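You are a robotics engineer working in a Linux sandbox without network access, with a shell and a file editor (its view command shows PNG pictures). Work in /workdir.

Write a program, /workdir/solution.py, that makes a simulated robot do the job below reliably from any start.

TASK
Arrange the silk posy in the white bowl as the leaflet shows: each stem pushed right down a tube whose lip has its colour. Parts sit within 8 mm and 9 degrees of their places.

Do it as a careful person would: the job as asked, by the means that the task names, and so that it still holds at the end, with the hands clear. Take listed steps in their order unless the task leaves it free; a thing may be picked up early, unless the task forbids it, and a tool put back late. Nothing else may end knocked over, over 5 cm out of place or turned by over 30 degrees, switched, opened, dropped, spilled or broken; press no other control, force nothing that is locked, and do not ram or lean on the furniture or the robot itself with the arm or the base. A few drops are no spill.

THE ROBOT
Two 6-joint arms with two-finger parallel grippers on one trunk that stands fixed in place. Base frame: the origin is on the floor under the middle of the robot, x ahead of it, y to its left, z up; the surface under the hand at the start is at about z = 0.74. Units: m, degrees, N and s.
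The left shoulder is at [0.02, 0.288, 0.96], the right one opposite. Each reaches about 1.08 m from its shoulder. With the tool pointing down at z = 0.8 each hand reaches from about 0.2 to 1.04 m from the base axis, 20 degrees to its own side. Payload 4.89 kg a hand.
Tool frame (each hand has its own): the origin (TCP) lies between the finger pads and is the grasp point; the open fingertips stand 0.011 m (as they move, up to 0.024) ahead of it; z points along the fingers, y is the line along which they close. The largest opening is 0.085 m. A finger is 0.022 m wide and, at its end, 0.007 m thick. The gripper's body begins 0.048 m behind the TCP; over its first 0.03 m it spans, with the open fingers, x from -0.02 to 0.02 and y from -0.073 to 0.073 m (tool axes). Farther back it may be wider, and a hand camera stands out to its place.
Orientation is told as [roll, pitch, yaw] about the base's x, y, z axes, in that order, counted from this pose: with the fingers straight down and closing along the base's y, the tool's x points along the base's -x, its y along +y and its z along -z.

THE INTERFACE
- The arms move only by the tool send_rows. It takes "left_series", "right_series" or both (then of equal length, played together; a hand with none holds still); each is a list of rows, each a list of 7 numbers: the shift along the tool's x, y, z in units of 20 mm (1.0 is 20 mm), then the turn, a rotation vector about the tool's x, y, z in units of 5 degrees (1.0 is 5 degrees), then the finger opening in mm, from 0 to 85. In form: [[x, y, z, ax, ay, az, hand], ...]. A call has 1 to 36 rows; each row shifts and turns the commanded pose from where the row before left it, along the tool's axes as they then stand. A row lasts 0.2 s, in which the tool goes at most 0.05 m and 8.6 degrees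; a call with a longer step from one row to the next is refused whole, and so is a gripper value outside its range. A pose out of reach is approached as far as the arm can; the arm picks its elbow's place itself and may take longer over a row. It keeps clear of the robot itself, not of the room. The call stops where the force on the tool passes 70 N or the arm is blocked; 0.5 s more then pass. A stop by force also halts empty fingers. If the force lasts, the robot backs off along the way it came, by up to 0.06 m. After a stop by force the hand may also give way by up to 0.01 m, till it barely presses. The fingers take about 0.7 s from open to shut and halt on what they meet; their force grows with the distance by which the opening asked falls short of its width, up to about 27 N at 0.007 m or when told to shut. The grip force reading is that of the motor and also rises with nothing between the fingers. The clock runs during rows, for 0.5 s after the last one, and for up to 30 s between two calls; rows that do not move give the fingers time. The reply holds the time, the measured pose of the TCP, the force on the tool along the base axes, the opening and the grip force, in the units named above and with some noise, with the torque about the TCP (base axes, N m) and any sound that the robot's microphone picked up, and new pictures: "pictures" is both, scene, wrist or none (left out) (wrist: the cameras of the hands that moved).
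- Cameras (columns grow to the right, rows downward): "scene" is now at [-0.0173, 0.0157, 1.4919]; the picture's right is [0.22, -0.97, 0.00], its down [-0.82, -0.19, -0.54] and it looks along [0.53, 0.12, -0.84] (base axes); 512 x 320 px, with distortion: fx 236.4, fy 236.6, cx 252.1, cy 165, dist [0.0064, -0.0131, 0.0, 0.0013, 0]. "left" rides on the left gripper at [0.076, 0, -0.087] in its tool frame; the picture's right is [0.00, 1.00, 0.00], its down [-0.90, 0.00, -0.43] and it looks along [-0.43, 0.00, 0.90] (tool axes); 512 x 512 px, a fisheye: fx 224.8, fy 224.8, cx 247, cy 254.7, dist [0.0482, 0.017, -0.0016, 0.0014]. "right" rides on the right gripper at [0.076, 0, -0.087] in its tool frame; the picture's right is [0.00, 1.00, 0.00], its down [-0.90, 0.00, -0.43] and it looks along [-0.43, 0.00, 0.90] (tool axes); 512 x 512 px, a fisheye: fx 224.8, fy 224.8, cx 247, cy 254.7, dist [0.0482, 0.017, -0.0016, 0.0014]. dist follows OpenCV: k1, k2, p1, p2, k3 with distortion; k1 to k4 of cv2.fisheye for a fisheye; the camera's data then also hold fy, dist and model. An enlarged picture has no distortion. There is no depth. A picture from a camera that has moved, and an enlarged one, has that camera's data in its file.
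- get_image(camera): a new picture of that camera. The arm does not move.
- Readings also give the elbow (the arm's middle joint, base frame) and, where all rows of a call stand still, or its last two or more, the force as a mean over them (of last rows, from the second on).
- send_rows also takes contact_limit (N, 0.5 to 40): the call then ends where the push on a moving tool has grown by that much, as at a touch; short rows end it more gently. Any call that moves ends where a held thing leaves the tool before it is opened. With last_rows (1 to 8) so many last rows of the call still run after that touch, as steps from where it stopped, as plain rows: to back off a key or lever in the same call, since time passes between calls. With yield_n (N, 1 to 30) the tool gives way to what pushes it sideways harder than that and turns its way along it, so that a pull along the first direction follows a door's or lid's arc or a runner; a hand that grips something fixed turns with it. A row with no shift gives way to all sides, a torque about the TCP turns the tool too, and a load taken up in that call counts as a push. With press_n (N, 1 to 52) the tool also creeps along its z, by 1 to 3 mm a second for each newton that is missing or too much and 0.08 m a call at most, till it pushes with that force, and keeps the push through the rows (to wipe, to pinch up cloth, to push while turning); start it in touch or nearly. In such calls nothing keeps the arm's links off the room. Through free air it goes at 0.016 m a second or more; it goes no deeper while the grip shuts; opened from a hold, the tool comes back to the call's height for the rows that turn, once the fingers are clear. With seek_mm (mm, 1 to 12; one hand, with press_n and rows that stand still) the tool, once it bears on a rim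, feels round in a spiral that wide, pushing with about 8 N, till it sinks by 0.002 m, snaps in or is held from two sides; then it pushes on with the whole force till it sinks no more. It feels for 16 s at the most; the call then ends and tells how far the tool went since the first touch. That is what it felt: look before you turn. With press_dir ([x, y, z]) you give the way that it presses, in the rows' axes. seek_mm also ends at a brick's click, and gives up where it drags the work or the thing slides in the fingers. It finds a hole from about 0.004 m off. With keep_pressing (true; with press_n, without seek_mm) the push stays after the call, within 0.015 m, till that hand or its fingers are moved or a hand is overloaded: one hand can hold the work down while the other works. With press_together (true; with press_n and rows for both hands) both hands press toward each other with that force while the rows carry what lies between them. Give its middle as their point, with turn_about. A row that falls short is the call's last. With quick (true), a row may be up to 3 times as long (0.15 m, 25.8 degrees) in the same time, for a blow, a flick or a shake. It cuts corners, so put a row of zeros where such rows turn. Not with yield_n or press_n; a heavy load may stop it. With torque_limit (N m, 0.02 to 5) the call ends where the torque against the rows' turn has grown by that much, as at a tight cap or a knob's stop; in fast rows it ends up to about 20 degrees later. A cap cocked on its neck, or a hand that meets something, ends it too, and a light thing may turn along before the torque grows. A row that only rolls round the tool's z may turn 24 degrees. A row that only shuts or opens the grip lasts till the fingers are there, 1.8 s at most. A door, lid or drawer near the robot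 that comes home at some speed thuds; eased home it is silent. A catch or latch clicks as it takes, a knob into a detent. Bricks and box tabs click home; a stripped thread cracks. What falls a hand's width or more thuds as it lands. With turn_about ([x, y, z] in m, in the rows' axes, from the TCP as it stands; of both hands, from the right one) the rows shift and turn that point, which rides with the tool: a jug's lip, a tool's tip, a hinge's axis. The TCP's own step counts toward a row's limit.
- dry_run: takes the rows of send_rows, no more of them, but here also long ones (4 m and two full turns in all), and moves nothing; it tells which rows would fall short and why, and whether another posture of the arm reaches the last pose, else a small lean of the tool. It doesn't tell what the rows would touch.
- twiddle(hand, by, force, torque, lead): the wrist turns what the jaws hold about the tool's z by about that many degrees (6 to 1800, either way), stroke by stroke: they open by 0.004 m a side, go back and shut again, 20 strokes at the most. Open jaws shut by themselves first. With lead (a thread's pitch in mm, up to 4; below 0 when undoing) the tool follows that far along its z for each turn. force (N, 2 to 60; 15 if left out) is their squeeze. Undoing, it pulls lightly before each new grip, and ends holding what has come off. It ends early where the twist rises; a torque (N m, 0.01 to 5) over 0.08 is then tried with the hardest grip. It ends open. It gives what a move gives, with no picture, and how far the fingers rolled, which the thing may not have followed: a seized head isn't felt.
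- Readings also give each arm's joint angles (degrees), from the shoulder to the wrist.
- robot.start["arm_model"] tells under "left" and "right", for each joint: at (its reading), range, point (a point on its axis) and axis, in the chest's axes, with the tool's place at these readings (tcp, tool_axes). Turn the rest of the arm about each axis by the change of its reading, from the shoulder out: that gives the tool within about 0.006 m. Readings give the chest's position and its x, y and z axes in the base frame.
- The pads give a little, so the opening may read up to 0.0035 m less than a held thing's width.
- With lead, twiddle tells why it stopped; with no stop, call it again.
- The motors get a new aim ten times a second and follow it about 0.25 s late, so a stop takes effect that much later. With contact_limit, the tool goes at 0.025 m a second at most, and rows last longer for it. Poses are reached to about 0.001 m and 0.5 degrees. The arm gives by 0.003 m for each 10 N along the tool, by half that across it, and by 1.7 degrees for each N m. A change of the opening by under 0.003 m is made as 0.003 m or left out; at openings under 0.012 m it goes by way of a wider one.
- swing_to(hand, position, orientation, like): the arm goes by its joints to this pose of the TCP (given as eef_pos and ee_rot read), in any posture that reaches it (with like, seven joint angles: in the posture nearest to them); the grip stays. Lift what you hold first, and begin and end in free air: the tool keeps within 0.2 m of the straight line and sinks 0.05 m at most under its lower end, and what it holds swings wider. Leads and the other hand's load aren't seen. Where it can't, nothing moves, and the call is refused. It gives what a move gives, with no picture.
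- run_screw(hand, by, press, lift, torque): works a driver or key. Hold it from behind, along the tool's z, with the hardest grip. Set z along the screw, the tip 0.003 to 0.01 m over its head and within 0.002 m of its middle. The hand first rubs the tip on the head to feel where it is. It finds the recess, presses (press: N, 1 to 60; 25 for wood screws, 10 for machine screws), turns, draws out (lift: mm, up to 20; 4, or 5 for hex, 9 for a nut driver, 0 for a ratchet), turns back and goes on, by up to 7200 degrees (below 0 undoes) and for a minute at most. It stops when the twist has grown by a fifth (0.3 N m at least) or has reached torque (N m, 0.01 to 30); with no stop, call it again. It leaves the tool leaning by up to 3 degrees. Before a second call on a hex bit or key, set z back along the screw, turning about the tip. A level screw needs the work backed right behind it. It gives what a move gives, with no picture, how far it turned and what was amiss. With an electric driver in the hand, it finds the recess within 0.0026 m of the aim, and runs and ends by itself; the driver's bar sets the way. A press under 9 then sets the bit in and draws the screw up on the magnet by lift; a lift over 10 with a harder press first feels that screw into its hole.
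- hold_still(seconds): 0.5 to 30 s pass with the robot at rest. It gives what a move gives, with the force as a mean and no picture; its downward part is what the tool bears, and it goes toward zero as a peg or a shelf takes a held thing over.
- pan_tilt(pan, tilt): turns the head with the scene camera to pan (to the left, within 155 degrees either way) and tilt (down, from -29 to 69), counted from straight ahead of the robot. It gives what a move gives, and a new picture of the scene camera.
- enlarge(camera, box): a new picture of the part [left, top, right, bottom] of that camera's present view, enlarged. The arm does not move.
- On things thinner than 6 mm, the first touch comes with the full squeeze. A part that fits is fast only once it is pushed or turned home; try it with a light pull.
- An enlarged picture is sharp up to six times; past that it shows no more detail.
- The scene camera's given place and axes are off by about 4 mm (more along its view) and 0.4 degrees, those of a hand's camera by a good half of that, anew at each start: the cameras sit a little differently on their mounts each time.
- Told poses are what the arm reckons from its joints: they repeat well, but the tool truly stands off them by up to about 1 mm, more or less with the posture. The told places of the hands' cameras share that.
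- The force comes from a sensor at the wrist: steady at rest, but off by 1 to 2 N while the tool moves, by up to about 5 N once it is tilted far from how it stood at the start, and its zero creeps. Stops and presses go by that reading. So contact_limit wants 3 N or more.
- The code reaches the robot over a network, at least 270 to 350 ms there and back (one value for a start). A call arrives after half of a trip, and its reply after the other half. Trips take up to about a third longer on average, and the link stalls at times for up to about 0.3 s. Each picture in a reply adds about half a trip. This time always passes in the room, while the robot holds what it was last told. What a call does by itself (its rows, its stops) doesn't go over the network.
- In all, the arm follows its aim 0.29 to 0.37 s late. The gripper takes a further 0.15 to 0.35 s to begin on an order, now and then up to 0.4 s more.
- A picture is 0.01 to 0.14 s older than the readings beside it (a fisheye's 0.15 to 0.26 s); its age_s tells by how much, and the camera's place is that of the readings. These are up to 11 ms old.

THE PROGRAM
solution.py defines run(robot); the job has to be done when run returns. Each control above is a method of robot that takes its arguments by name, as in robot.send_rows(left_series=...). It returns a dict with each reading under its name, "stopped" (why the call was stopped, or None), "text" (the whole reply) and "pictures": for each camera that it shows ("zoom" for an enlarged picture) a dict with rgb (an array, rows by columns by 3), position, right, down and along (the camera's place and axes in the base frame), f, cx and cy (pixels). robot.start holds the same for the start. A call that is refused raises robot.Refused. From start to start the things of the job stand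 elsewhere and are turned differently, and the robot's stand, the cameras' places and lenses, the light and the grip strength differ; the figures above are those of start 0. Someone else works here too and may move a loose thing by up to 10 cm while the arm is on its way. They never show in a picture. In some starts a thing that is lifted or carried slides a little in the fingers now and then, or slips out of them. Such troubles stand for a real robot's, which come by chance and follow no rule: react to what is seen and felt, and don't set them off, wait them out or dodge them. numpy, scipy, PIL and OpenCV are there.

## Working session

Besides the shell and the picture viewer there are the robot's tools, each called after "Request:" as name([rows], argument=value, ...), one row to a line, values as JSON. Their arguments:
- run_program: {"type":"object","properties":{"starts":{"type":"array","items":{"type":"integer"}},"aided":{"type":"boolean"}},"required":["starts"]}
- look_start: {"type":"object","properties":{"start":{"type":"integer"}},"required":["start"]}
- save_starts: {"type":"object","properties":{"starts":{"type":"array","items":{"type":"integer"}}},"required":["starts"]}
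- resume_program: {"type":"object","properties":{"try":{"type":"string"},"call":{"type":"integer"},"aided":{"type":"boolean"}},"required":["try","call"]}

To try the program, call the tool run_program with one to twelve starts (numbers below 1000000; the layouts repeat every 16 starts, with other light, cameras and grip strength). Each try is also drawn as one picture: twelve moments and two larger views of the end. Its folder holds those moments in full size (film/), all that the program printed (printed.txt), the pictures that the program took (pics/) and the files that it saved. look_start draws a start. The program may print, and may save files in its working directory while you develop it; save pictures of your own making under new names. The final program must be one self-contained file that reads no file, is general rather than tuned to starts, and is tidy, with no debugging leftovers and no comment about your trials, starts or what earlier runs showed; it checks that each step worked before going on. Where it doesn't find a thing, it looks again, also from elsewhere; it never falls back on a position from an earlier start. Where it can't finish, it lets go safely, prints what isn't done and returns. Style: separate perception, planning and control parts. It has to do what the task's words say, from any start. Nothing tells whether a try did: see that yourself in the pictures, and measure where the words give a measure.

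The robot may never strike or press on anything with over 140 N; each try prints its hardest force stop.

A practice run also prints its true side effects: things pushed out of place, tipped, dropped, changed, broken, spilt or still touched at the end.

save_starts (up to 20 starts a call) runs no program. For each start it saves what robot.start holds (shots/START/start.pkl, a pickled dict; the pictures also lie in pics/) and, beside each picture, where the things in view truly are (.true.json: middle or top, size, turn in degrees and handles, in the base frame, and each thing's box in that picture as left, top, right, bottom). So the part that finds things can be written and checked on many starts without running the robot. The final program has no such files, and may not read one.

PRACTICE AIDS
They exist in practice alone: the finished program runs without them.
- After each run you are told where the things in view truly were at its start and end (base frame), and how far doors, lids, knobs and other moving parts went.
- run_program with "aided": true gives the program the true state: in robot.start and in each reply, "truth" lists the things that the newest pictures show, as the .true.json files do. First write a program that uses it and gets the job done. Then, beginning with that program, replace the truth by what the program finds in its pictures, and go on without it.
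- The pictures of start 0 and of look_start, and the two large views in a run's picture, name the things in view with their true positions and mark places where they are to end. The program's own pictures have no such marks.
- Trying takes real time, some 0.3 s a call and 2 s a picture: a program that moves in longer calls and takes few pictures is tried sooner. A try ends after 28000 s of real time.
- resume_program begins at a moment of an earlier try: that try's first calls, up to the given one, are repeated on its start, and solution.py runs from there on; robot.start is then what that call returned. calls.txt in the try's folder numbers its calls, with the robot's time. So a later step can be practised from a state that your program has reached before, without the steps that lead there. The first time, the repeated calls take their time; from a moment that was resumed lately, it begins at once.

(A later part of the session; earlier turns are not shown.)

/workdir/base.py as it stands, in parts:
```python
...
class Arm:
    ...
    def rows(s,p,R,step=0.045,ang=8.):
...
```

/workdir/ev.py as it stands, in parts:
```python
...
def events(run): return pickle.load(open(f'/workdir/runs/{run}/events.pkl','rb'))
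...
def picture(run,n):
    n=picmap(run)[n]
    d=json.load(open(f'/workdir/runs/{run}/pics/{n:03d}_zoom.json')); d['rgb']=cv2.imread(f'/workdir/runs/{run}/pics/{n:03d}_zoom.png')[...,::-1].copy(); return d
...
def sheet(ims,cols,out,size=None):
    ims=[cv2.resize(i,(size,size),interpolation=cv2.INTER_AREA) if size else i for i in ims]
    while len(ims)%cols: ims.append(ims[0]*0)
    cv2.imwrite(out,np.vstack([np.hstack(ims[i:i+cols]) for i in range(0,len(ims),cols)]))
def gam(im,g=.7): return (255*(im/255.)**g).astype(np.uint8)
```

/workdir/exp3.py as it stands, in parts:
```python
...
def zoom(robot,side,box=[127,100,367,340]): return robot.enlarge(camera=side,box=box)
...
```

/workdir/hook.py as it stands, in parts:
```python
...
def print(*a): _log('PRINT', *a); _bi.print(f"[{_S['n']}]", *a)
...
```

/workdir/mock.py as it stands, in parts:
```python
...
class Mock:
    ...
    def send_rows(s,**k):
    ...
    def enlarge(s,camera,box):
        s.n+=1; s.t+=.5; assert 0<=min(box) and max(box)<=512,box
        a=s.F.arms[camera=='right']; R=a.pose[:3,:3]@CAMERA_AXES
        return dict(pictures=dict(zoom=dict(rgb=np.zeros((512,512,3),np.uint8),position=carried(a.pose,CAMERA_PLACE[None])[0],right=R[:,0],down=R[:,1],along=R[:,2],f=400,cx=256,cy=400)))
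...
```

```bash
cd /workdir && grep -v "  stem \|  held \|weigh" runs/018_start30/dev.txt | cut -c1-150 | sed -n 1,75p; grep "INSERT\|inserted" runs/018_start30/dev.txt | cut -c15- | tr '\n' ' ' | cut -c1-1800
```

```text
[  43   80.2]   bowl ([-0.2, -0.1], 0.0) [0, 0, 13, 12, 0, 0, 0, 12, 14, 17, 7, 0]
[  43   80.2] STOCK [ 0.5598  0.0993 -0.1439] blocks 2 leaf 0.73 leaf 0.63 leaf 0.62 leaf 0.60 lave 0.52 lave 0.51 lave 0.48 lave 0.46 crea 0.69 crea 
[  53  112.8] GRIP right cream rose [ 0.541 -0.043  0.758] pl 41.2 sl 82.0 side 0.0 at [-1.2, 0.0, 20.3] score 0.65 gap 0.02 cost 1.1 tilt 0
[  54  116.4]   feel right False left 1.0  [-0.2, 0.1, -0.2] 0.0205
[  55  118.4]   got True 0.0046
[  56  121.1]   feel right False left 1.0 tip off 0.8 [-0.2, -0.1, -0.3] 0.0046
[  58  125.0] PUT DOWN right
[  60  132.6]   feel right False left 1.2 tip off 0.7 [0.1, -0.3, 0.0] 0.0046
[  71  158.4] GRIP right lavender stem [ 0.486 -0.091  0.843] pl 93.4 sl 38.0 side 0.0 at [1.0, 0.0, 11.2] score 0.52 gap 0.035 cost 1.4 tilt 38
[  72  161.9]   feel right False left 0.9  [0.4, 1.2, 1.2] 0.0353
[  73  164.1]   got True 0.0152
[  74  166.9]   feel right False left 0.3 tip off 0.4 [0.5, 1.8, 0.7] 0.0152
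[  76  170.7] PUT DOWN right
[  78  182.4]   feel right False left 0.3 tip off 0.3 [0.4, 0.7, 1.3] 0.0152
[  90  208.4] GRIP left leaf sprig [ 0.48  -0.05   0.756] pl 51.7 sl 64.0 side -0.0 at [-3.3, -0.0, 18.9] score 0.63 gap 0.01 cost 3.2 tilt 18
[  91  212.0]   feel left False left 0.7  [1.3, -0.8, 0.5] 0.0099
[  92  214.0]   got True 0.0046
[  93  216.8]   feel left False left 1.0 tip off 1.1 [2.2, -0.5, 0.8] 0.0046
[  99  226.6]   hold left pl 50.8 sl 64.3 side -0.4 at [-2.8, 0.1, 17.8] score 0.74 gap 0.0046
[ 100  230.4] INSERT left (1, 180)
[ 102  237.4]   bowl ([-0.9, -0.2], 0.1) [14]
[ 103  240.9]   feel left False left 0.6 tip off 0.2 [1.5, 0.9, 1.1] 0.0046
[ 104  242.6]   pre tip off 0.1
[ 106  246.2]   feel left True left 21.5 tip off 0.6 [1.0, 0.2, 1.7] 0.0046
[ 108  250.2]   inserted False 0
[ 112  262.1]   hold left pl 52.6 sl 63.5 side -0.4 at [-2.5, -0.5, 17.1] score 0.74 gap 0.0046
[ 113  268.3] INSERT left (1, 180)
[ 115  275.0]   bowl ([0.0, 0.1], -0.0) [14]
[ 116  278.6]   feel left False left 0.4 tip off 0.3 [1.1, 0.7, 0.4] 0.0046
[ 117  280.6]   pre tip off 0.7
[ 119  286.2]   feel left True left 2.1 tip off 0.6 [0.7, -0.4, -0.4] 0.0046
[ 121  291.1]   inserted False 0
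[ 125  302.9]   hold left pl 50.6 sl 65.1 side -1.2 at [-2.4, -0.6, 17.3] score 0.75 gap 0.0046
[ 126  309.2] INSERT left (1, 180)
[ 128  315.9]   bowl ([0.0, 0.1], 0.1) [14]
[ 129  319.2]   feel left False left 0.6 tip off 0.6 [0.5, 1.1, 1.4] 0.0046
[ 130  321.2]   pre tip off 0.6
[ 132  324.9]   feel left True left 21.0 tip off 0.7 [1.3, 0.6, 0.3] 0.0046
[ 134  328.8]   inserted False 0
[ 138  340.7]   hold left pl 51.2 sl 66.4 side -0.7 at [-2.4, -0.5, 17.5] score 0.73 gap 0.0046
[ 139  346.9] INSERT left (1, 180)
[ 141  353.6]   bowl ([-0.0, -0.0], -0.1) [13]
[ 142  357.2]   feel left False left 0.8 tip off 0.6 [1.3, 0.7, 1.0] 0.0046
[ 143  358.9]   pre tip off 0.1
[ 145  362.4]   feel left True left 21.0 tip off 0.5 [1.3, 0.0, 1.6] 0.0046
[ 147  366.4]   inserted False 0
[ 147  366.4] PRINT Looking again: the leaf sprig does not go into its tube.
[ 147  366.4] PUT DOWN left
[ 149  377.9]   feel left False left 1.0 tip off 0.8 [1.4, -0.3, 0.7] 0.0046
[ 176  419.5]   bowl ([0.1, -0.1], 0.2) [0, 0, 4, 6, 0, 0, 0, 6, 15, 17, 17, 0]
[ 176  419.5] STOCK [ 0.5596  0.0987 -0.1771] blocks 2 leaf 0.71 leaf 0.64 leaf 0.59 leaf 0.58 lave 0.56 lave 0.53 lave 0.51 lave 0.50 crea 0.69 crea 
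[ 185  443.2] GRIP right leaf sprig [ 0.645 -0.149  0.757] pl 51.7 sl 64.0 side 0.0 at [-3.3, 0.0, 18.9] score 0.58 gap 0.02 cost 1.4 tilt 17
[ 186  446.7]   feel right False left 0.8  [-0.4, 0.6, 0.3] 0.0201
[ 187  448.7]   got True 0.0046
[ 188  451.4]   feel right False left 0.8 tip off 0.7 [-0.2, 0.7, -1.0] 0.0046
[ 194  463.6]   hold right pl 54.3 sl 63.2 side -1.3 at [-3.2, -2.0, 18.5] score 0.78 gap 0.0046
[ 195  469.6] INSERT right (0, 180)
[ 197  474.6]   bowl ([0.6, 0.5], -0.1) [13]
[ 198  478.1]   feel right False left 1.3 tip off 0.8 [-0.4, -3.8, 0.2] 0.0046
[ 199  479.8]   pre tip off 0.8
[ 200  484.0]   feel right False left 0.9 tip off 0.2 [-0.5, -4.1, 1.8] 0.0046
[ 202  488.8]   feel right True left 5.1 tip off 0.7 [0.6, -2.8, 0.5] 0.0046
[ 205  493.3]   inserted True 1
[ 215  515.8] GRIP left leaf sprig [0.703 0.305 0.758] pl 51.7 sl 64.0 side 0.0 at [-3.3, -0.0, 18.9] score 0.59 gap 0.02 cost 0.8 tilt 17
[ 216  519.3]   feel left False left 0.8  [1.1, -0.9, 0.9] 0.0198
[ 217  521.3]   got True 0.0046
[ 218  524.0]   feel left False left 0.6 tip off 0.8 [0.9, -0.4, -0.4] 0.0046
[ 224  535.3]   hold left pl 54.1 sl 64.2 side -1.1 at [-2.4, -0.6, 17.1] score 0.73 gap 0.0046
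[ 225  541.5] INSERT left (1, 180)
[ 227  548.3]   bowl ([-1.2, 0.1], 0.2) [14]
[ 228  551.6]   feel left False left 0.4 tip off 0.3 [1.5, 0.4, 0.8] 0.0046
[ 229  553.3]   pre tip off 0.1
[ 231  557.0]   feel left True left 20.4 tip off 0.6 [0.2, 0.3, 1.2] 0.0046
[ 233  560.9]   inserted False 1
[ 237  572.8]   hold left pl 54.0 sl 66.0 side -0.5 at [-2.5, -0.1, 17.6] score 0.74 gap 0.0046
INSERT left (1, 180)   inserted False 0 INSERT left (1, 180)   inserted False 0 INSERT left (1, 180)   inserted False 0 INSERT left (1, 180)   inserted False 0 INSERT right (0, 180)   inserted True 1 INSERT left (1, 180)   inserted False 1 INSERT left (1, 180)   inserted False 1 INSERT left (1, 180)   inserted False 1 INSERT left (1, 180)   inserted False 1 INSERT left (1, 180)   inserted False 1 INSERT left (1, 180)   inserted False 1 INSERT left (1, 180)   inserted False 1 INSERT left (1, 180)   inserted False 1 INSERT left (1, 180)   inserted True 2 INSERT left (3, 180)   inserted False 2 INSERT left (3, 180)   inserted False 2 INSERT left (3, 180)   inserted False 2 INSERT left (3, 180)   inserted False 2 INSERT left (3, 180)   inserted False 2 INSERT left (3, 180)   inserted False 2 INSERT left (3, 180)   inserted False 2 INSERT left (3, 180)   inserted False 2 INSERT left (3, 180)   inserted False 2 INSERT left (3, 180)   inserted False 2 INSERT left (3, 180)   inserted False 2 INSERT left (3, 180)   inserted False 2 INSERT left (3, 180)   inserted False 2 INSERT left (3, 180)   inserted False 2 INSERT left (3, 180)   inserted True 3 INSERT left (2, 190)   inserted False 3 INSERT left (2, 190)   inserted False 3 INSERT left (2, 185)   inserted False 3 INSERT left (2, 190)   inserted True 4 INSERT left (4, 180)   inserted True 5 INSERT left (5, 180)   inserted True 6 INSERT left (7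, 180)   inserted True 7 INSERT right (6, 200)   inserted True 8 INSERT left (8, 180)   inserted True 9 INSERT right (11, 180)   inserted True 10 INSERT right (10, 200)   inserted True 11 INSERT right (9, 180)   inserted False 11 INSERT right (9, 180)   inserted True 12 INSERT right (12, 135)   inserted True 13 INSERT left (13, 135)   inserted True 14 INSERT left (15, 135)   inserted Fals
```

```bash
cd /workdir && awk '$2+0>0 || 1' runs/018_start31/dev.txt | grep -n "" | sed -n '/\[ 42[0-9] /,/\[ 49[0-9] /p' | cut -c1-230
```

```text
189:[ 420  953.2]   bowl ([-0.2, -1.0], -0.0) [17]
190:[ 421  956.7]   feel right False left 0.3 tip off 0.8 [-0.3, 0.1, 1.1] 0.0399
191:[ 422  958.5]   pre tip off 0.4
192:[ 423  962.7]   feel right False left 1.4 tip off 0.9 [-0.4, 0.3, 1.5] 0.0399
193:[ 425  967.3]   feel right True left 5.6 tip off 0.1 [-0.8, 0.3, 1.3] 0.0399
194:[ 428  972.1]   inserted True 11
195:[ 435  989.5]   stem cream rose [0.317 0.433 0.763] score 0.85 dtip [1.2, 2.0, 0.5] dhead [-4.0, 2.1, -3.6] z [2.8, 19.2] truth-me [1.2, 0.0, -1.1] along -0.4
196:[ 438  995.6]   weigh 0.4
197:[ 438  995.6] GRIP left cream rose [0.313 0.435 0.759] pl 59.5 sl 94.0 side 0.0 at [0.5, 0.0, 18.5] score 0.71 gap 0.02 cost 1.5 tilt 12
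198:[ 439  997.9]   feel left True left 29.1  [-0.5, 0.1, 0.4] 0.0199
199:[ 440  999.7]   got False 0.0199
200:[ 440  999.7] PRINT Looking again: the left hand has not got the cream rose.
201:[ 465 1037.8]   bowl ([0.0, 0.1], -0.1) [0, 0, 15, 15, 0, 0, 0, 0, 4, 15, 4, 0]
202:[ 465 1037.8] STOCK [0.5823 0.2157 3.6612] blocks 2 pink 0.72 pink 0.66 pink 0.64 pink 0.60 red  0.73
203:[ 465 1037.8] PRINT Looking again: no cream rose is to be had.
204:[ 491 1082.0]   bowl ([-0.2, 0.2], 0.3) [1, 8, 16, 15, 9, 0, 0, 0, 4, 7, 0, 0]
```

```bash
cd /workdir && export OMP_NUM_THREADS=1 && cat depths.py; python3 depths.py 018 | cut -c1-400; grep "  held " runs/018_start30/dev.txt | cut -c1-130 | head -30; python3 - <<'E'
from ev import *
for s in (16,19,20,21,22,28,30,31):
    E=events(f'018_start{s}'); e=E[-1]
    print(s,*[ (np.round(a['cam']['shift']*1000,1),np.degrees(a['cam']['twist']).round(2)) for a in e['state']['arms']])
E
```

```text
import re,glob,sys,collections
D=collections.defaultdict(list)
for f in sorted(sum([glob.glob(f'runs/{p}*/dev.txt') for p in sys.argv[1:]],[])):
    t=open(f).read()
    for m in re.finditer(r'INSERT (\w+) \((\d+), \d+\)\n(.*?)inserted (\w+)',t,re.S):
        fe=re.findall(r'feel \w+ (\w+) left (\S+) tip off (\S+)',m[3]); k=int(m[2])//4
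        if m[4]=='True' and len(fe)==3: D[k,m[1]].append(round(37-float(fe[-1][1]),1))
        else: print(f,m[1],m[2],m[4],fe)
for k in sorted(D): print(k,sorted(D[k]))
runs/018_start16/dev.txt right 2 False [('False', '0.7', '0.1'), ('False', '1.8', '0.9'), ('True', '13.8', '1.4')]
runs/018_start22/dev.txt left 0 False [('False', '0.6', '0.3'), ('True', '21.2', '0.4')]
runs/018_start22/dev.txt right 3 False [('False', '0.4', '0.4'), ('True', '22.4', '0.7')]
runs/018_start22/dev.txt right 10 False [('False', '0.3', '0.7'), ('False', '0.6', '0.7'), ('True', '2.6', '1.3')]
runs/018_start30/dev.txt left 1 False [('False', '0.6', '0.2'), ('True', '21.5', '0.6')]
runs/018_start30/dev.txt left 1 False [('False', '0.4', '0.3'), ('True', '2.1', '0.6')]
runs/018_start30/dev.txt left 1 False [('False', '0.6', '0.6'), ('True', '21.0', '0.7')]
runs/018_start30/dev.txt left 1 False [('False', '0.8', '0.6'), ('True', '21.0', '0.5')]
runs/018_start30/dev.txt left 1 False [('False', '0.4', '0.3'), ('True', '20.4', '0.6')]
runs/018_start30/dev.txt left 1 False [('False', '0.8', '0.5'), ('True', '19.9', '0.6')]
runs/018_start30/dev.txt left 1 False [('False', '0.5', '0.5'), ('False', '1.8', '0.8'), ('True', '13.6', '1.1')]
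runs/018_start30/dev.txt left 1 False [('False', '0.8', '0.6'), ('True', '2.1', '0.4')]
runs/018_start30/dev.txt left 1 False [('False', '0.9', '0.9'), ('True', '21.2', '0.8')]
runs/018_start30/dev.txt left 1 False [('False', '0.7', '0.6'), ('True', '22.3', '0.4')]
runs/018_start30/dev.txt left 1 False [('False', '0.3', '0.1'), ('True', '4.5', '0.6')]
runs/018_start30/dev.txt left 1 False [('False', '0.7', '0.6'), ('True', '21.4', '0.5')]
runs/018_start30/dev.txt left 3 False [('False', '0.9', '0.9'), ('True', '20.8', '0.1')]
runs/018_start30/dev.txt left 3 False [('False', '0.3', '0.3'), ('True', '21.6', '0.6')]
runs/018_start30/dev.txt left 3 False [('False', '0.7', '0.6'), ('True', '3.2', '0.8')]
runs/018_start30/dev.txt left 3 False [('False', '0.7', '0.5'), ('True', '21.3', '0.2')]
runs/018_start30/dev.txt left 3 False [('False', '0.5', '0.7'), ('True', '20.0', '0.5')]
runs/018_start30/dev.txt left 3 False [('False', '0.5', '0.7'), ('True', '22.6', '0.7')]
runs/018_start30/dev.txt left 3 False [('False', '0.5', '0.2'), ('False', '2.4', '0.2'), ('True', '11.9', '0.6')]
runs/018_start30/dev.txt left 3 False [('False', '0.3', '0.1'), ('True', '21.0', '1.1')]
runs/018_start30/dev.txt left 3 False [('False', '0.6', '0.7'), ('True', '19.5', '0.6')]
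runs/018_start30/dev.txt left 3 False [('False', '0.6', '0.3'), ('True', '21.8', '0.8')]
runs/018_start30/dev.txt left 3 False [('False', '1.2', '1.6'), ('True', '22.0', '0.2')]
runs/018_start30/dev.txt left 3 False [('False', '0.3', '0.6'), ('True', '1.7', '0.6')]
runs/018_start30/dev.txt left 3 False [('False', '0.8', '0.4'), ('True', '8.9', '0.8')]
runs/018_start30/dev.txt left 3 False [('False', '0.3', '0.4'), ('True', '21.9', '0.4')]
runs/018_start30/dev.txt left 2 False [('False', '0.4', '0.5'), ('True', '6.6', '0.1')]
runs/018_start30/dev.txt left 2 False [('False', '0.7', '0.8'), ('True', '6.7', '0.8')]
runs/018_start30/dev.txt left 2 False [('False', '0.3', '0.6'), ('True', '7.5', '0.4')]
runs/018_start30/dev.txt right 9 False [('False', '0.8', '1.0'), ('True', '23.0', '1.3')]
runs/018_start30/dev.txt left 15 False [('False', '0.4', '0.8'), ('True', '19.3', '0.7')]
runs/018_start30/dev.txt right 16 False [('False', '0.5', '0.1'), ('True', '24.0', '1.5')]
(0, 'left') [28.8, 28.8, 29.4, 29.6, 29.6, 29.7, 29.7, 29.8, 29.9, 29.9, 29.9, 30.3, 30.4, 30.4, 31.1, 31.8]
(0, 'right') [27.6, 28.1, 28.2, 28.2, 28.6, 28.8, 28.9, 28.9, 29.0, 29.1, 29.2, 29.3, 30.4, 30.5, 31.9]
(1, 'left') [26.6, 28.0, 28.3, 28.5, 28.7, 28.8, 29.1, 29.3, 29.4, 29.6, 29.7, 29.8, 29.9, 29.9, 29.9, 30.8, 31.5]
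(1, 'right') [27.8, 28.2, 28.4, 28.4, 28.7, 28.9, 29.1, 29.2, 29.5, 29.6, 29.7, 30.0, 30.3, 30.5, 30.6]
(2, 'left') [29.7, 30.0, 30.1, 30.3, 30.3, 30.4, 30.6, 30.7, 30.9, 31.0, 32.8, 32.8]
(2, 'right') [28.5, 29.0, 29.7, 30.0, 30.1, 30.2, 30.5, 30.6, 30.6, 30.6, 30.6, 30.6, 30.7, 30.9, 31.4, 31.5, 31.6, 31.9, 32.1]
(3, 'left') [30.1, 30.1, 30.9, 31.1, 31.1, 31.3, 31.4, 31.4, 31.6, 32.3, 32.7, 32.8]
(3, 'right') [29.8, 30.0, 30.2, 30.3, 30.5, 30.7, 30.7, 30.9, 31.0, 31.0, 31.2, 31.2, 31.4, 31.5, 31.5, 31.5, 31.8, 32.0, 32.3, 32.9]
(4, 'right') [30.0, 30.3, 30.4, 30.7, 30.8, 31.4, 31.6, 31.8]
[  99  226.6]   held score 0.74 dtip [1.8, 0.1, 1.7] dhead [0.6, 0.2, 1.7] truth-me [-2.8, -0.0, -1.3] along -1.0
[ 112  262.1]   held score 0.74 dtip [-0.5, 1.5, -0.9] dhead [0.1, 2.3, 0.0] truth-me [-3.5, -2.1, -1.2] along 0.7
[ 125  302.9]   held score 0.75 dtip [1.2, -0.9, 1.8] dhead [-1.2, -1.9, 0.5] truth-me [-2.9, -0.4, -2.6] along -1.3
[ 138  340.7]   held score 0.73 dtip [0.1, 1.2, 0.4] dhead [-0.2, -0.3, -1.4] truth-me [-2.1, -1.3, -2.0] along -0.2
[ 194  463.6]   held score 0.78 dtip [0.5, -0.5, -3.2] dhead [3.0, -0.7, -3.1] truth-me [-4.8, -0.4, 2.1] along 1.4
[ 224  535.3]   held score 0.73 dtip [1.6, 2.8, -0.8] dhead [0.0, 2.9, -0.7] truth-me [-3.0, -1.8, -1.2] along 0.6
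[ 237  572.8]   held score 0.74 dtip [0.6, 0.7, 0.8] dhead [-0.1, -1.2, -1.6] truth-me [-2.3, -1.0, -0.2] along 0.7
[ 250  610.4]   held score 0.77 dtip [-0.2, 0.2, -0.0] dhead [-0.7, 1.2, 1.2] truth-me [-2.9, -1.6, -1.1] along 0.5
[ 264  652.7]   held score 0.78 dtip [-0.1, 0.4, -0.1] dhead [0.5, 0.0, -0.6] truth-me [-3.2, -1.6, -1.1] along 0.5
[ 360  853.4]   held score 0.72 dtip [-0.3, -0.2, 2.4] dhead [1.7, -1.3, 1.0] truth-me [-0.1, -1.7, -2.3] along -0.2
[ 373  891.5]   held score 0.74 dtip [0.7, 0.3, 0.2] dhead [1.4, -0.3, -0.6] truth-me [-1.0, -2.0, -3.1] along -0.4
[ 386  929.1]   held score 0.73 dtip [1.2, 1.0, 1.7] dhead [-1.8, -1.2, -1.0] truth-me [-1.0, -1.4, -3.1] along -0.8
[ 399  969.7]   held score 0.71 dtip [0.3, 0.6, 0.7] dhead [-1.9, -0.5, -0.7] truth-me [0.5, -1.7, -2.6] along -0.4
[ 456 1092.6]   held score 0.74 dtip [1.8, 1.4, 0.7] dhead [0.7, 1.5, 0.8] truth-me [-3.0, 0.4, -0.6] along -0.6
[ 487 1167.0]   held score 0.75 dtip [0.9, 1.7, 0.2] dhead [0.4, 3.4, 2.1] truth-me [0.7, -4.0, -3.4] along 0.7
[ 502 1197.2]   held score 0.72 dtip [0.0, -0.7, 1.4] dhead [0.5, -2.7, -0.0] truth-me [1.3, -3.2, -2.2] along 0.2
[ 515 1221.7]   held score 0.71 dtip [0.5, -0.5, -0.1] dhead [-1.2, 0.4, 0.6] truth-me [2.5, -3.5, -3.0] along -0.6
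[ 528 1248.9]   held score 0.73 dtip [0.8, 1.5, 0.3] dhead [-1.0, -1.4, -1.8] truth-me [2.2, -2.5, -2.1] along -0.2
[ 587 1365.2]   held score 0.74 dtip [1.2, 2.4, -0.7] dhead [0.1, 3.2, 0.4] truth-me [1.3, -3.3, -3.1] along 0.4
[ 602 1395.7]   held score 0.71 dtip [0.6, -1.4, 2.5] dhead [-0.4, -2.9, 1.4] truth-me [2.3, -2.1, -3.1] along -1.3
[ 615 1419.3]   held score 0.70 dtip [-0.1, 0.7, -0.8] dhead [0.7, -0.3, -1.6] truth-me [1.9, -2.5, -1.5] along 0.2
[ 629 1449.2]   held score 0.68 dtip [1.1, 1.3, 0.3] dhead [-1.9, -0.8, -1.2] truth-me [2.7, -2.7, -2.7] along -0.6
[ 688 1568.1]   held score 0.72 dtip [1.0, 1.6, 0.1] dhead [-0.2, 2.3, 0.9] truth-me [0.1, -3.8, -3.2] along 0.8
[ 703 1598.5]   held score 0.71 dtip [0.3, -0.4, 2.0] dhead [-0.2, -2.3, 0.7] truth-me [1.7, -3.0, -2.4] along -0.2
[ 716 1623.3]   held score 0.71 dtip [-0.1, 0.1, -0.1] dhead [-0.6, -0.7, -0.6] truth-me [1.4, -3.0, -2.2] along -0.1
[ 729 1647.3]   held score 0.72 dtip [-0.2, -0.7, -0.5] dhead [-2.1, 0.7, 0.4] truth-me [3.2, -4.0, -2.4] along 0.2
[ 788 1770.5]   held score 0.71 dtip [1.1, 0.9, -1.1] dhead [-0.3, 2.4, 0.6] truth-me [0.4, -3.5, -3.9] along 0.0
[ 803 1802.5]   held score 0.70 dtip [0.6, 1.5, 0.4] dhead [-1.5, -3.3, -3.2] truth-me [1.9, -2.3, -2.1] along -0.2
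[ 816 1828.8]   held score 0.76 dtip [1.1, -0.3, -1.0] dhead [2.1, -0.5, -1.2] truth-me [3.4, 1.0, 0.5] along -0.4
[ 869 1954.8]   held score 0.75 dtip [1.3, 1.6, -1.6] dhead [1.8, 3.2, 0.2] truth-me [-3.3, -2.0, -1.3] along 0.7
16 (array([2.3, 0.5, 2.7]), array([0.74, 0.13, 0.01])) (array([-0.6,  0.6,  1.9]), array([-0.1 , -0.05,  0.18]))
19 (array([ 0.6,  1.4, -4.9]), array([ 0.25,  0.02, -0.22])) (array([ 0. , -0.8, -1.3]), array([-0.11, -0.05,  0.09]))
20 (array([2.6, 1.2, 0.2]), array([ 0.06, -0.23,  0.06])) (array([ 0.6, -1.1, -1.4]), array([ 0.1 ,  0.12, -0.04]))
21 (array([-2.1, -0. , -1.6]), array([ 0.21, -0.03,  0.23])) (array([-1.6,  1.6,  0.7]), array([0.62, 0.08, 0.05]))
22 (array([ 3.7,  0.6, -5.5]), array([-0.47,  0.31,  0.03])) (array([0.5, 1.1, 0.3]), array([0.55, 0.17, 0.16]))
28 (array([ 0.1,  0.1, -3.6]), array([ 0.18, -0.  ,  0.14])) (array([-1.2, -0.1, -2. ]), array([-0.37,  0.43,  0.33]))
30 (array([-1.7, -1.3, -2.3]), array([-0.19,  0.08,  0.43])) (array([ 3. ,  1.6, -1. ]), array([ 0.46, -0.04, -0.05]))
31 (array([1.3, 0.6, 2.6]), array([-0.03,  0.07,  0.14])) (array([-2.2, -0.2, -2.3]), array([-0.19,  0.35,  0.04]))
```

```bash
cd /workdir
cat > xbase.py <<'E'
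import numpy as np, cv2
from scipy.spatial.transform import Rotation
class H:
    def __init__(s,robot,side,gap): s.r=robot; s.side=side; s.gap=gap; s.read(robot.start)
    def read(s,r):
        s.rep=r; s.R=Rotation.from_euler('xyz',r[s.side+'_ee_rot'],degrees=True).as_matrix()@np.diag([-1,1,-1.]); s.p=np.array(r[s.side+'_eef_pos']); s.f=np.array(r[s.side+'_contact_force'])
    def go(s,d,n=1,tag='',still=1,**k):
        p0=s.p; row=[*map(float,s.R.T@np.array(d)/n/.02),0,0,0,s.gap]
        s.read(s.r.send_rows(**{s.side+'_series':[row]*n+[[0]*6+[s.gap]]*still},**k)); t=s.rep['text']
        extra=t[t.find('head pan'):].split('truth')[0].split(']',1)[-1].strip().replace('\n',' ')[:260]
        print(tag,'moved',((s.p-p0)*1000).round(1),'F',s.f,s.rep[s.side+'_finger_gap'],extra)
    def truth(s,name,near):
        r=s.r.get_image(camera=s.side); t=min([t for t in r['truth'] if t['name']==name],key=lambda t:np.linalg.norm(np.array(t['centre'][:2])-near)); print('  ',t['centre'],t['yaw'],t.get('tilt'))
E
cat xbase.py - > solution.py <<'E'
def run(robot):
    h=H(robot,'left',4); print(h.p,h.R[:,2].round(2)); d=np.array([.77,-.64,0]); T=lambda:h.truth('leaf sprig',[.414,.365]); T()
    h.go([0,0,0],3,'press',press_n=4); T(); robot.enlarge(camera='left',box=[150,250,350,450])
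    for i in range(4): h.go(d*.005,3,'drag',press_n=4); T()
    robot.enlarge(camera='left',box=[150,250,350,450])
E
```

```text
(no output)
```

Request:
resume_program(try="018_start28", call=213, aided=true)

```text
start 28: the program ran to its end; ended at 492 s after 13 calls; force stops 0; side effects: none; picture: runs/019_start28/film.png
truly, at the start (base frame, m): posy bowl middle [0.551, 0.076, 0.779], turned -90.0 degrees; leaf sprig middle [0.414, 0.365, 0.754], turned 9.0 degrees; leaf sprig middle [0.38, 0.076, 0.75], turned -135.0 degrees; leaf sprig middle [0.64, 0.384, 0.75], turned -92.0 degrees; leaf sprig middle [0.349, -0.127, 0.75], turned 162.0 degrees; lavender stem middle [0.391, 0.394, 0.808], turned -90.0 degrees; lavender stem middle [0.392, -0.195, 0.808], turned 0.0 degrees; lavender stem middle [0.463, 0.544, 0.808], turned 90.0 degrees; lavender stem middle [0.462, -0.047, 0.808], turned 180.0 degrees; cream rose middle [0.572, 0.597, 0.752], turned -180.0 degrees; cream rose middle [0.584, -0.308, 0.752], turned -116.0 degrees; cream rose middle [0.449, 0.26, 0.751], turned -23.0 degrees; cream rose middle [0.595, -0.172, 0.751], turned -169.0 degrees; pink rose middle [0.397, 0.646, 0.752], turned -142.0 degrees; pink rose middle [0.324, -0.28, 0.752], turned -164.0 degrees; pink rose middle [0.377, 0.31, 0.751], turned 40.0 degrees
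truly, at the end (base frame, m): posy bowl middle [0.552, 0.075, 0.779], turned -91.0 degrees; leaf sprig middle [0.414, 0.365, 0.754], turned 9.0 degrees; leaf sprig middle [0.633, 0.076, 0.836], turned 72.0 degrees; leaf sprig middle [0.55, 0.157, 0.836], turned 158.0 degrees; leaf sprig middle [0.551, -0.008, 0.835], turned -55.0 degrees; lavender stem middle [0.391, 0.394, 0.808], turned -90.0 degrees; lavender stem middle [0.392, -0.195, 0.808], turned 0.0 degrees; lavender stem middle [0.463, 0.544, 0.808], turned 90.0 degrees; lavender stem middle [0.462, -0.047, 0.808], turned 180.0 degrees; cream rose middle [0.584, -0.308, 0.752], turned -116.0 degrees; cream rose middle [0.449, 0.26, 0.751], turned -23.0 degrees; cream rose middle [0.595, -0.172, 0.751], turned -169.0 degrees; pink rose middle [0.324, -0.28, 0.752], turned -164.0 degrees; pink rose middle [0.377, 0.31, 0.751], turned 40.0 degrees; pink rose middle [0.683, -0.113, 0.751], turned 175.0 degrees; red rose middle [0.566, 0.248, 0.753], turned 60.0 degrees
[0.4293 0.354  0.7728] [-0.18  0.32 -0.93]
   [0.414, 0.365, 0.754] 10.0 81
press moved [ 0.2 -0.1 -0.2] F [-1.6  0.7  5.8] 0.0032 
   [0.414, 0.365, 0.754] 9.0 81
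drag moved [ 3.1 -3.  -1.4] F [-1.7  1.3  5.1] 0.0032 
   [0.414, 0.365, 0.754] 9.0 81
drag moved [ 3.5 -2.5 -1.8] F [-0.9  1.3  3.5] 0.0032 
   [0.414, 0.365, 0.754] 9.0 81
drag moved [ 3.9 -2.  -2.6] F [-0.6  0.8  2.4] 0.0032 
   [0.414, 0.365, 0.754] 9.0 81
drag moved [ 3.  -1.6 -0.5] F [-1.6  4.   5.7] 0.0032 
   [0.414, 0.365, 0.754] 9.0 81
```

```bash
cd /workdir && ls runs/019_start28/pics | tail; python3 - <<'E'
from ev import *
import glob
f=sorted(glob.glob('runs/019_start28/pics/*zoom.png'))[-2:]
E=events('018_start28'); L=[e for e in E if e['tag']=='look' and 203<e['n']<211]
sheet([gam(cv2.imread(x)) for x in f]+[gam(picture('018_start28',e['n'])['rgb'][...,::-1]) for e in L],3,'/tmp/a.png')
E
```

```text
261_left.json
261_left.png
263_left.json
263_left.png
265_left.json
265_left.png
267_left.json
267_left.png
268_zoom.json
268_zoom.png
```

View /tmp/a.png

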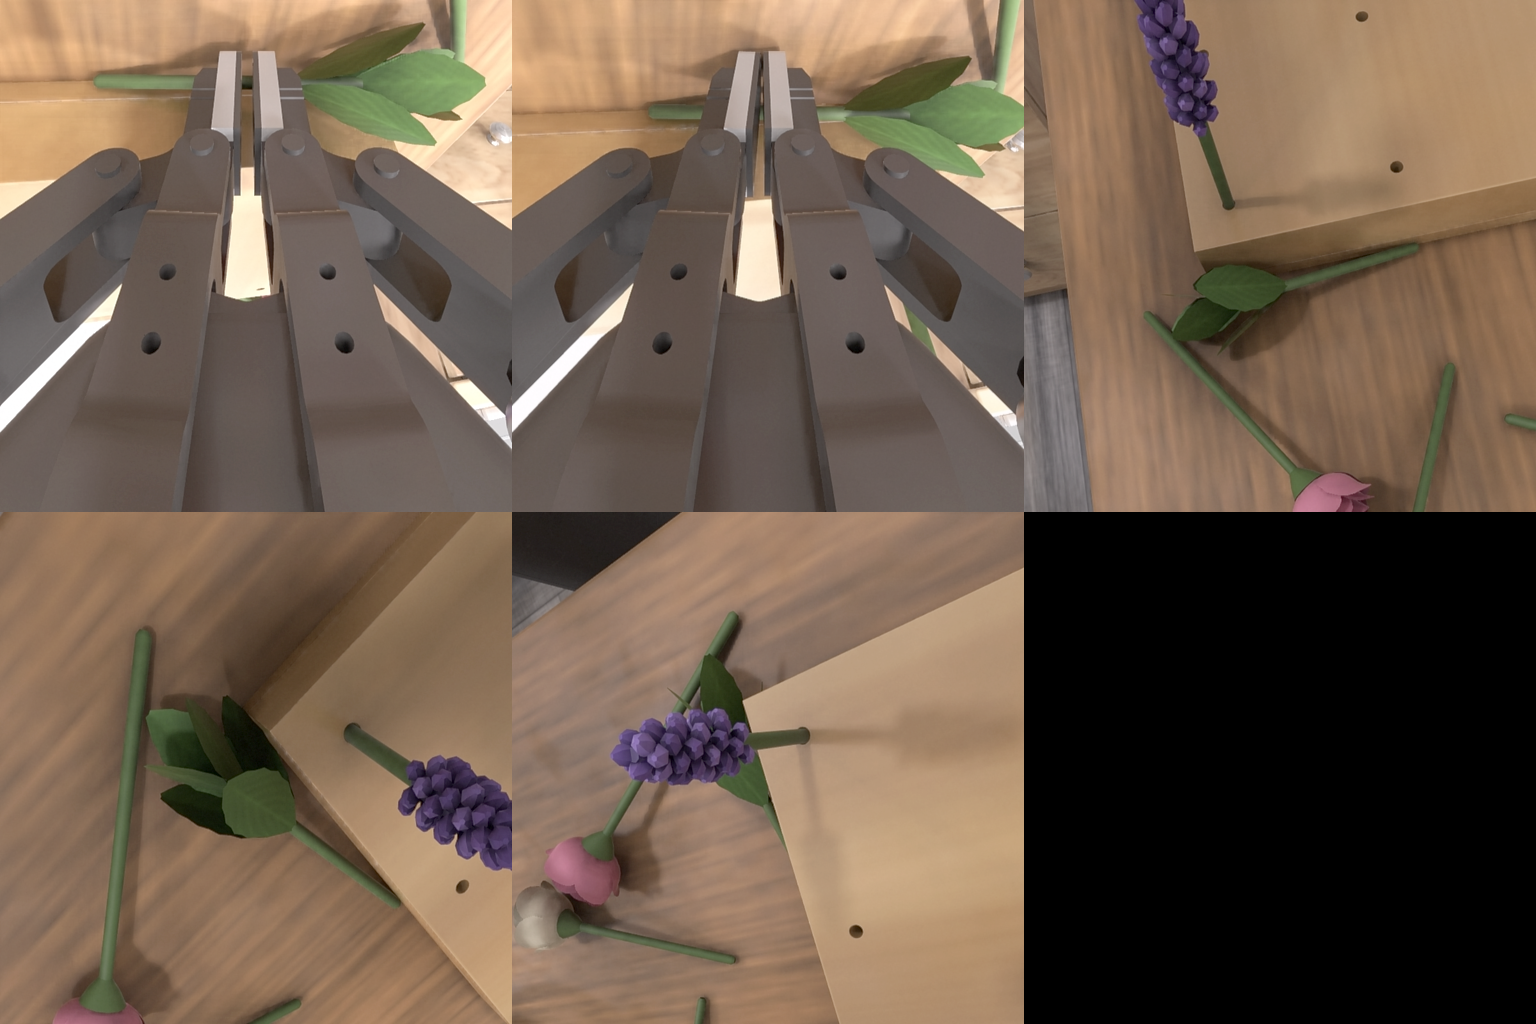

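```bash
cd /workdir && python3 - <<'E'
from ev import *
E=events('018_start28'); e=[e for e in E if e['tag']=='stem' and e['n']<=210 and e['before'][0]==0][-1]; print(e['after'])
E
cat >> xbase.py <<'E'
def goto(h,R,p,n=4,tag='',**k):
    rv=Rotation.from_matrix(h.R.T@R).as_rotvec(degrees=True)/n; rows=[]; Rc=h.R; d=(np.array(p)-h.p)/n
    for i in range(n): rows.append([*map(float,Rc.T@d/.02),*map(float,rv/5),h.gap]); Rc=Rc@Rotation.from_rotvec(rv,degrees=True).as_matrix()
    h.read(h.r.send_rows(**{h.side+'_series':rows+[[0]*6+[h.gap]]},**k)); print(tag,'left',((np.array(p)-h.p)*1000).round(1),h.f,h.rep[h.side+'_finger_gap'],h.rep['stopped'])
def unit(v): v=np.array(v,float); return v/np.linalg.norm(v)
E
cat xbase.py - > solution.py <<'E'
def run(robot):
    h=H(robot,'left',4); T=lambda:h.truth('leaf sprig',[.414,.365]); Z=lambda:robot.enlarge(camera='left',box=[120,230,380,490])
    h.go(-h.R[:,2]*.04,3,'back'); h.gap=76
    a=unit([.985,.17,0]); a=a*np.sign(a@h.R[:,1]); out=np.array([.17,-.985,0]); z=unit(-np.sin(.37)*out-np.cos(.37)*np.array([0,0,1])); R=np.column_stack([np.cross(a,z),a,z])
    c=np.array([.382,.3595,.7575]); goto(h,R,c-z*.06); Z()
    goto(h,R,c-z*.02,10,'down',contact_limit=4); Z(); T()
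    h.gap=0; h.go([0,0,0],3,'shut'); Z(); T()
    h.go(out*.035+[0,0,.003],10,'drag',contact_limit=15); Z(); T()
    h.gap=76; h.go([0,0,0],3,'open'); h.go(-z*.05,3,'back'); Z(); T()
E
```

```text
(0, array([0.47360219, 0.37419086, 0.7423    ]), array([-0.97884568, -0.15526534,  0.1332434 ]), 0.7107019582465959)
```

Request:
resume_program(try="018_start28", call=213, aided=true)

```text
start 28: the program ran to its end; ended at 501 s after 16 calls; force stops 0; side effects: none; picture: runs/020_start28/film.png
truly, at the start (base frame, m): posy bowl middle [0.551, 0.076, 0.779], turned -90.0 degrees; leaf sprig middle [0.414, 0.365, 0.754], turned 9.0 degrees; leaf sprig middle [0.38, 0.076, 0.75], turned -135.0 degrees; leaf sprig middle [0.64, 0.384, 0.75], turned -92.0 degrees; leaf sprig middle [0.349, -0.127, 0.75], turned 162.0 degrees; lavender stem middle [0.391, 0.394, 0.808], turned -90.0 degrees; lavender stem middle [0.392, -0.195, 0.808], turned 0.0 degrees; lavender stem middle [0.463, 0.544, 0.808], turned 90.0 degrees; lavender stem middle [0.462, -0.047, 0.808], turned 180.0 degrees; cream rose middle [0.572, 0.597, 0.752], turned -180.0 degrees; cream rose middle [0.584, -0.308, 0.752], turned -116.0 degrees; cream rose middle [0.449, 0.26, 0.751], turned -23.0 degrees; cream rose middle [0.595, -0.172, 0.751], turned -169.0 degrees; pink rose middle [0.397, 0.646, 0.752], turned -142.0 degrees; pink rose middle [0.324, -0.28, 0.752], turned -164.0 degrees; pink rose middle [0.377, 0.31, 0.751], turned 40.0 degrees
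truly, at the end (base frame, m): posy bowl middle [0.552, 0.075, 0.779], turned -91.0 degrees; leaf sprig middle [0.423, 0.348, 0.754], turned -51.0 degrees; leaf sprig middle [0.633, 0.076, 0.836], turned 72.0 degrees; leaf sprig middle [0.55, 0.157, 0.836], turned 158.0 degrees; leaf sprig middle [0.551, -0.008, 0.835], turned -55.0 degrees; lavender stem middle [0.391, 0.394, 0.808], turned -90.0 degrees; lavender stem middle [0.392, -0.195, 0.808], turned 0.0 degrees; lavender stem middle [0.463, 0.544, 0.808], turned 90.0 degrees; lavender stem middle [0.462, -0.047, 0.808], turned 180.0 degrees; cream rose middle [0.584, -0.308, 0.752], turned -116.0 degrees; cream rose middle [0.449, 0.26, 0.751], turned -23.0 degrees; cream rose middle [0.595, -0.172, 0.751], turned -169.0 degrees; pink rose middle [0.397, 0.646, 0.752], turned -142.0 degrees; pink rose middle [0.324, -0.28, 0.752], turned -164.0 degrees; pink rose middle [0.377, 0.31, 0.751], turned 40.0 degrees; pink rose middle [0.683, -0.113, 0.751], turned 175.0 degrees
back moved [  6.6 -13.4  37.3] F [-0.2  0.8 -0.5] 0.0032 
 left [-0.9 -0.1 -0.3] [ 0.6  0.8 -0.5] 0.0759 None
down left [ 0.2 -0.3  0.1] [0.4 0.8 0.4] 0.0759 None
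   [0.414, 0.365, 0.754] 9.0 81
shut moved [ 0.1 -1.9  2.7] F [-0.9 -2.   6.9] 0.0486 
   [0.416, 0.364, 0.755] 36.0 80
drag moved [  6.6 -32.8   3.2] F [1.9 0.1 5.3] 0.0381 
   [0.421, 0.348, 0.756] -40.0 79
open moved [-0.5 -0.1  0.5] F [ 0.   0.7 -0.3] 0.0759 
back moved [  3.1 -17.3  43.8] F [ 0.   0.5 -0.5] 0.0759 
   [0.423, 0.348, 0.754] -51.0 80
```

```bash
cd /workdir && python3 - <<'E'
from ev import *
import glob
f=sorted(glob.glob('runs/020_start28/pics/*zoom.png'))[-5:]
sheet([cv2.imread(x) for x in f],3,'/tmp/a.png',420)
E
```

```text
(no output)
```

View /tmp/a.png

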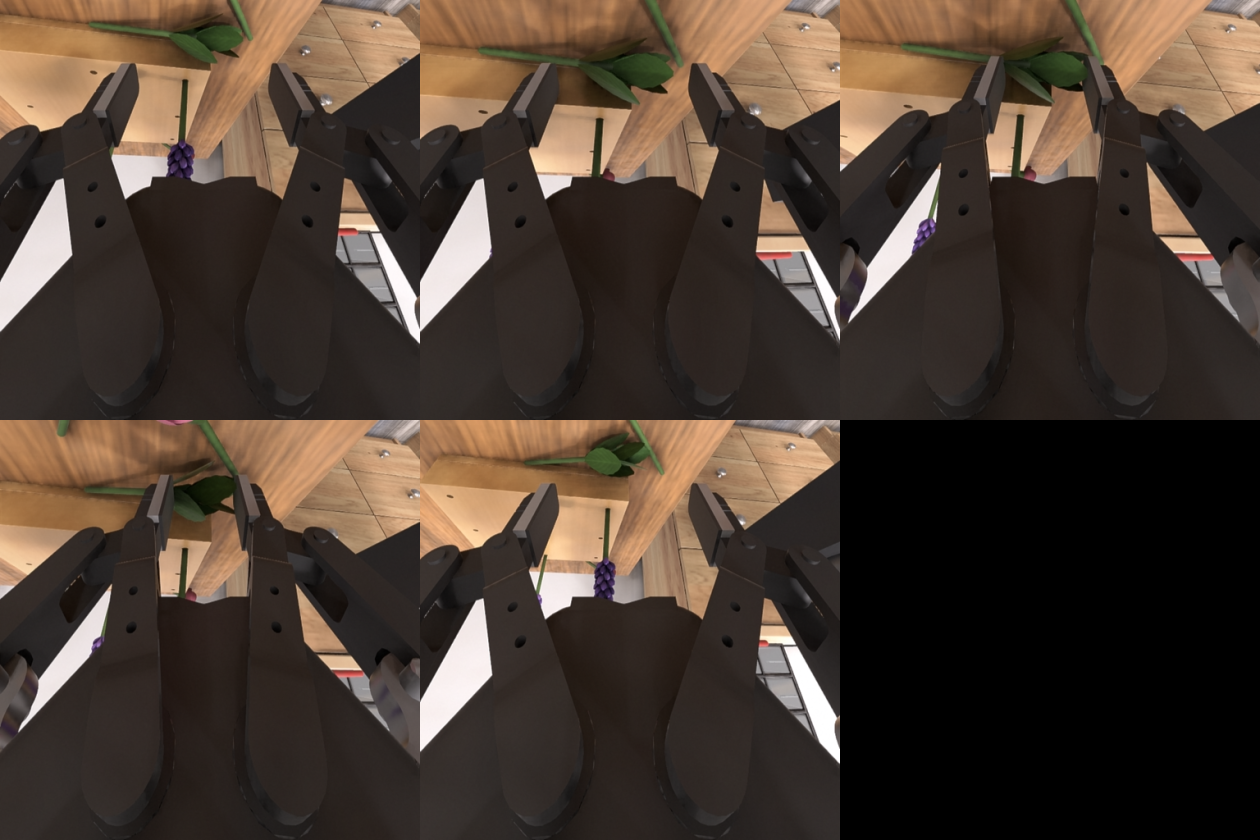

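```bash
cd /workdir && cat xbase.py - > solution.py <<'E'
def run(robot):
    h=H(robot,'left',0); ax=np.array([0,np.sin(np.radians(36)),np.cos(np.radians(36))]); R0,p0=h.R.copy(),h.p.copy(); e1=np.array([1.,0,0]); e2=np.cross(ax,e1)
    def rel(): d=(h.p-p0)*1000; print('    depth %.1f side %.1f %.1f rot %.1f t %.1f'%(-d@ax-5,d@e1,d@e2,np.degrees(Rotation.from_matrix(R0.T@h.R).magnitude()),h.rep['t']))
    def home():
        d=h.p-p0; goto(h,h.R,h.p-ax*(d@ax),8,'  up'); goto(h,R0,p0,2,'  home')
    pd=lambda:[float(x) for x in h.R.T@-ax]
    def t(f):
        try: f()
        except robot.Refused as e: print('refused',str(e)[:200])
        rel(); h.truth('posy bowl',[.56,.1]); home()
    t(lambda:h.go(-ax*.042,21,'plain',contact_limit=7))
    t(lambda:h.go(-ax*.042,30,'yield',contact_limit=7,yield_n=1))
    t(lambda:h.go([0,0,0],25,'press+yield',press_n=4,press_dir=pd(),yield_n=1))
    def seek(): h.go(-ax*.042,21,'plain',contact_limit=7); rel(); h.go([0,0,0],3,'seek',press_n=4,press_dir=pd(),seek_mm=3)
    t(seek)
E
```

```text
(no output)
```

Request:
resume_program(try="018_start30", call=104, aided=true)

```text
start 30: the program ran to its end; ended at 283 s after 17 calls; force stops 0; side effects: ps leaf3 is still touched; picture: runs/021_start30/film.png
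truly, at the start (base frame, m): posy bowl middle [0.56, 0.099, 0.779], turned 90.0 degrees; leaf sprig middle [0.333, 0.522, 0.75], turned -165.0 degrees; leaf sprig middle [0.619, -0.171, 0.75], turned 131.0 degrees; leaf sprig middle [0.606, 0.29, 0.75], turned -122.0 degrees; leaf sprig middle [0.509, -0.033, 0.75], turned 120.0 degrees; lavender stem middle [0.391, 0.344, 0.808], turned -90.0 degrees; lavender stem middle [0.413, -0.239, 0.808], turned 0.0 degrees; lavender stem middle [0.463, 0.494, 0.808], turned 90.0 degrees; lavender stem middle [0.484, -0.091, 0.808], turned 180.0 degrees; cream rose middle [0.531, 0.256, 0.752], turned 68.0 degrees; cream rose middle [0.583, -0.065, 0.751], turned -114.0 degrees; cream rose middle [0.398, 0.238, 0.752], turned 35.0 degrees; cream rose middle [0.393, 0.06, 0.751], turned 90.0 degrees; pink rose middle [0.408, 0.56, 0.751], turned -73.0 degrees; pink rose middle [0.44, -0.341, 0.752], turned 67.0 degrees; pink rose middle [0.329, 0.227, 0.752], turned -9.0 degrees
truly, at the end (base frame, m): posy bowl middle [0.56, 0.099, 0.779], turned 90.0 degrees; leaf sprig middle [0.333, 0.522, 0.75], turned -165.0 degrees; leaf sprig middle [0.619, -0.171, 0.75], turned 131.0 degrees; leaf sprig middle [0.606, 0.29, 0.75], turned -122.0 degrees; leaf sprig middle [0.562, 0.202, 0.863], turned 18.0 degrees; lavender stem middle [0.391, 0.344, 0.808], turned -90.0 degrees; lavender stem middle [0.413, -0.238, 0.808], turned -1.0 degrees; lavender stem middle [0.632, -0.34, 0.748], turned -31.0 degrees; cream rose middle [0.531, 0.256, 0.752], turned 68.0 degrees; cream rose middle [0.694, -0.281, 0.751], turned -147.0 degrees; cream rose middle [0.398, 0.238, 0.752], turned 35.0 degrees; cream rose middle [0.393,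 0.06, 0.751], turned 90.0 degrees; pink rose middle [0.408, 0.56, 0.751], turned -73.0 degrees; pink rose middle [0.44, -0.341, 0.752], turned 67.0 degrees; pink rose middle [0.329, 0.227, 0.752], turned -9.0 degrees; pink rose middle [0.342, -0.195, 0.751], turned -21.0 degrees
plain moved [ 0.2 -4.9 -5.9] F [1.3 0.5 1.4] 0.0046 stopped in row 7 (left hand): the force on the tool changed by as much as was asked; the commanded pose now lies on the row's line, as far along as the tool got
    depth 2.7 side 0.2 -0.5 rot 0.0 t 244.8
   [0.56, 0.099, 0.779] 90.0 0
  up left [ 0.7 -0.1  1. ] [0.7 0.6 1. ] 0.0046 None
  home left [-0.7 -0.1  0. ] [0.7 0.9 0.5] 0.0046 None
yield moved [-0.6 -5.4 -6.1] F [0.6 0.9 1. ] 0.0046 stopped in row 9 (left hand): the force on the tool changed by as much as was asked; the commanded pose now lies on the row's line, as far along as the tool got
    depth 3.1 side 0.1 -0.7 rot 0.0 t 252.3
   [0.56, 0.099, 0.779] 90.0 0
  up left [ 0.3 -0.2  0. ] [1.  1.3 1.1] 0.0046 None
  home left [-0.5  0.3  0.3] [1.3 1.4 0.6] 0.0046 None
press+yield moved [-0.1 -4.  -5.2] F [0.2 1.3 3.3] 0.0046 
    depth 2.0 side 0.4 -0.2 rot 0.5 t 263.2
   [0.56, 0.099, 0.779] 90.0 0
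  up left [1.  1.  0.3] [1.  0.4 0.4] 0.0046 None
  home left [-0.4 -0.1  0.4] [1.  0.3 0.3] 0.0046 None
plain moved [ 0.2 -5.1 -5.5] F [1.2 0.7 0.3] 0.0046 stopped in row 7 (left hand): the force on the tool changed by as much as was asked; the commanded pose now lies on the row's line, as far along as the tool got
    depth 2.7 side 0.6 -0.6 rot 0.3 t 270.2
seek moved [ -0.5 -16.2 -21.4] F [1.2 1.7 2. ] 0.0046 stopped in row 4 (left hand): it sank and bears again, or is held from two sides; the commanded pose is now the measured one
    depth 29.5 side 0.1 -1.1 rot 1.9 t 277.8
   [0.56, 0.099, 0.779] 90.0 0
  up left [-0.1  0.4 -0.4] [1.1 0.5 0.2] 0.0046 None
  home left [ 0.4  0.  -0.1] [0.5 0.5 1. ] 0.0046 None
```

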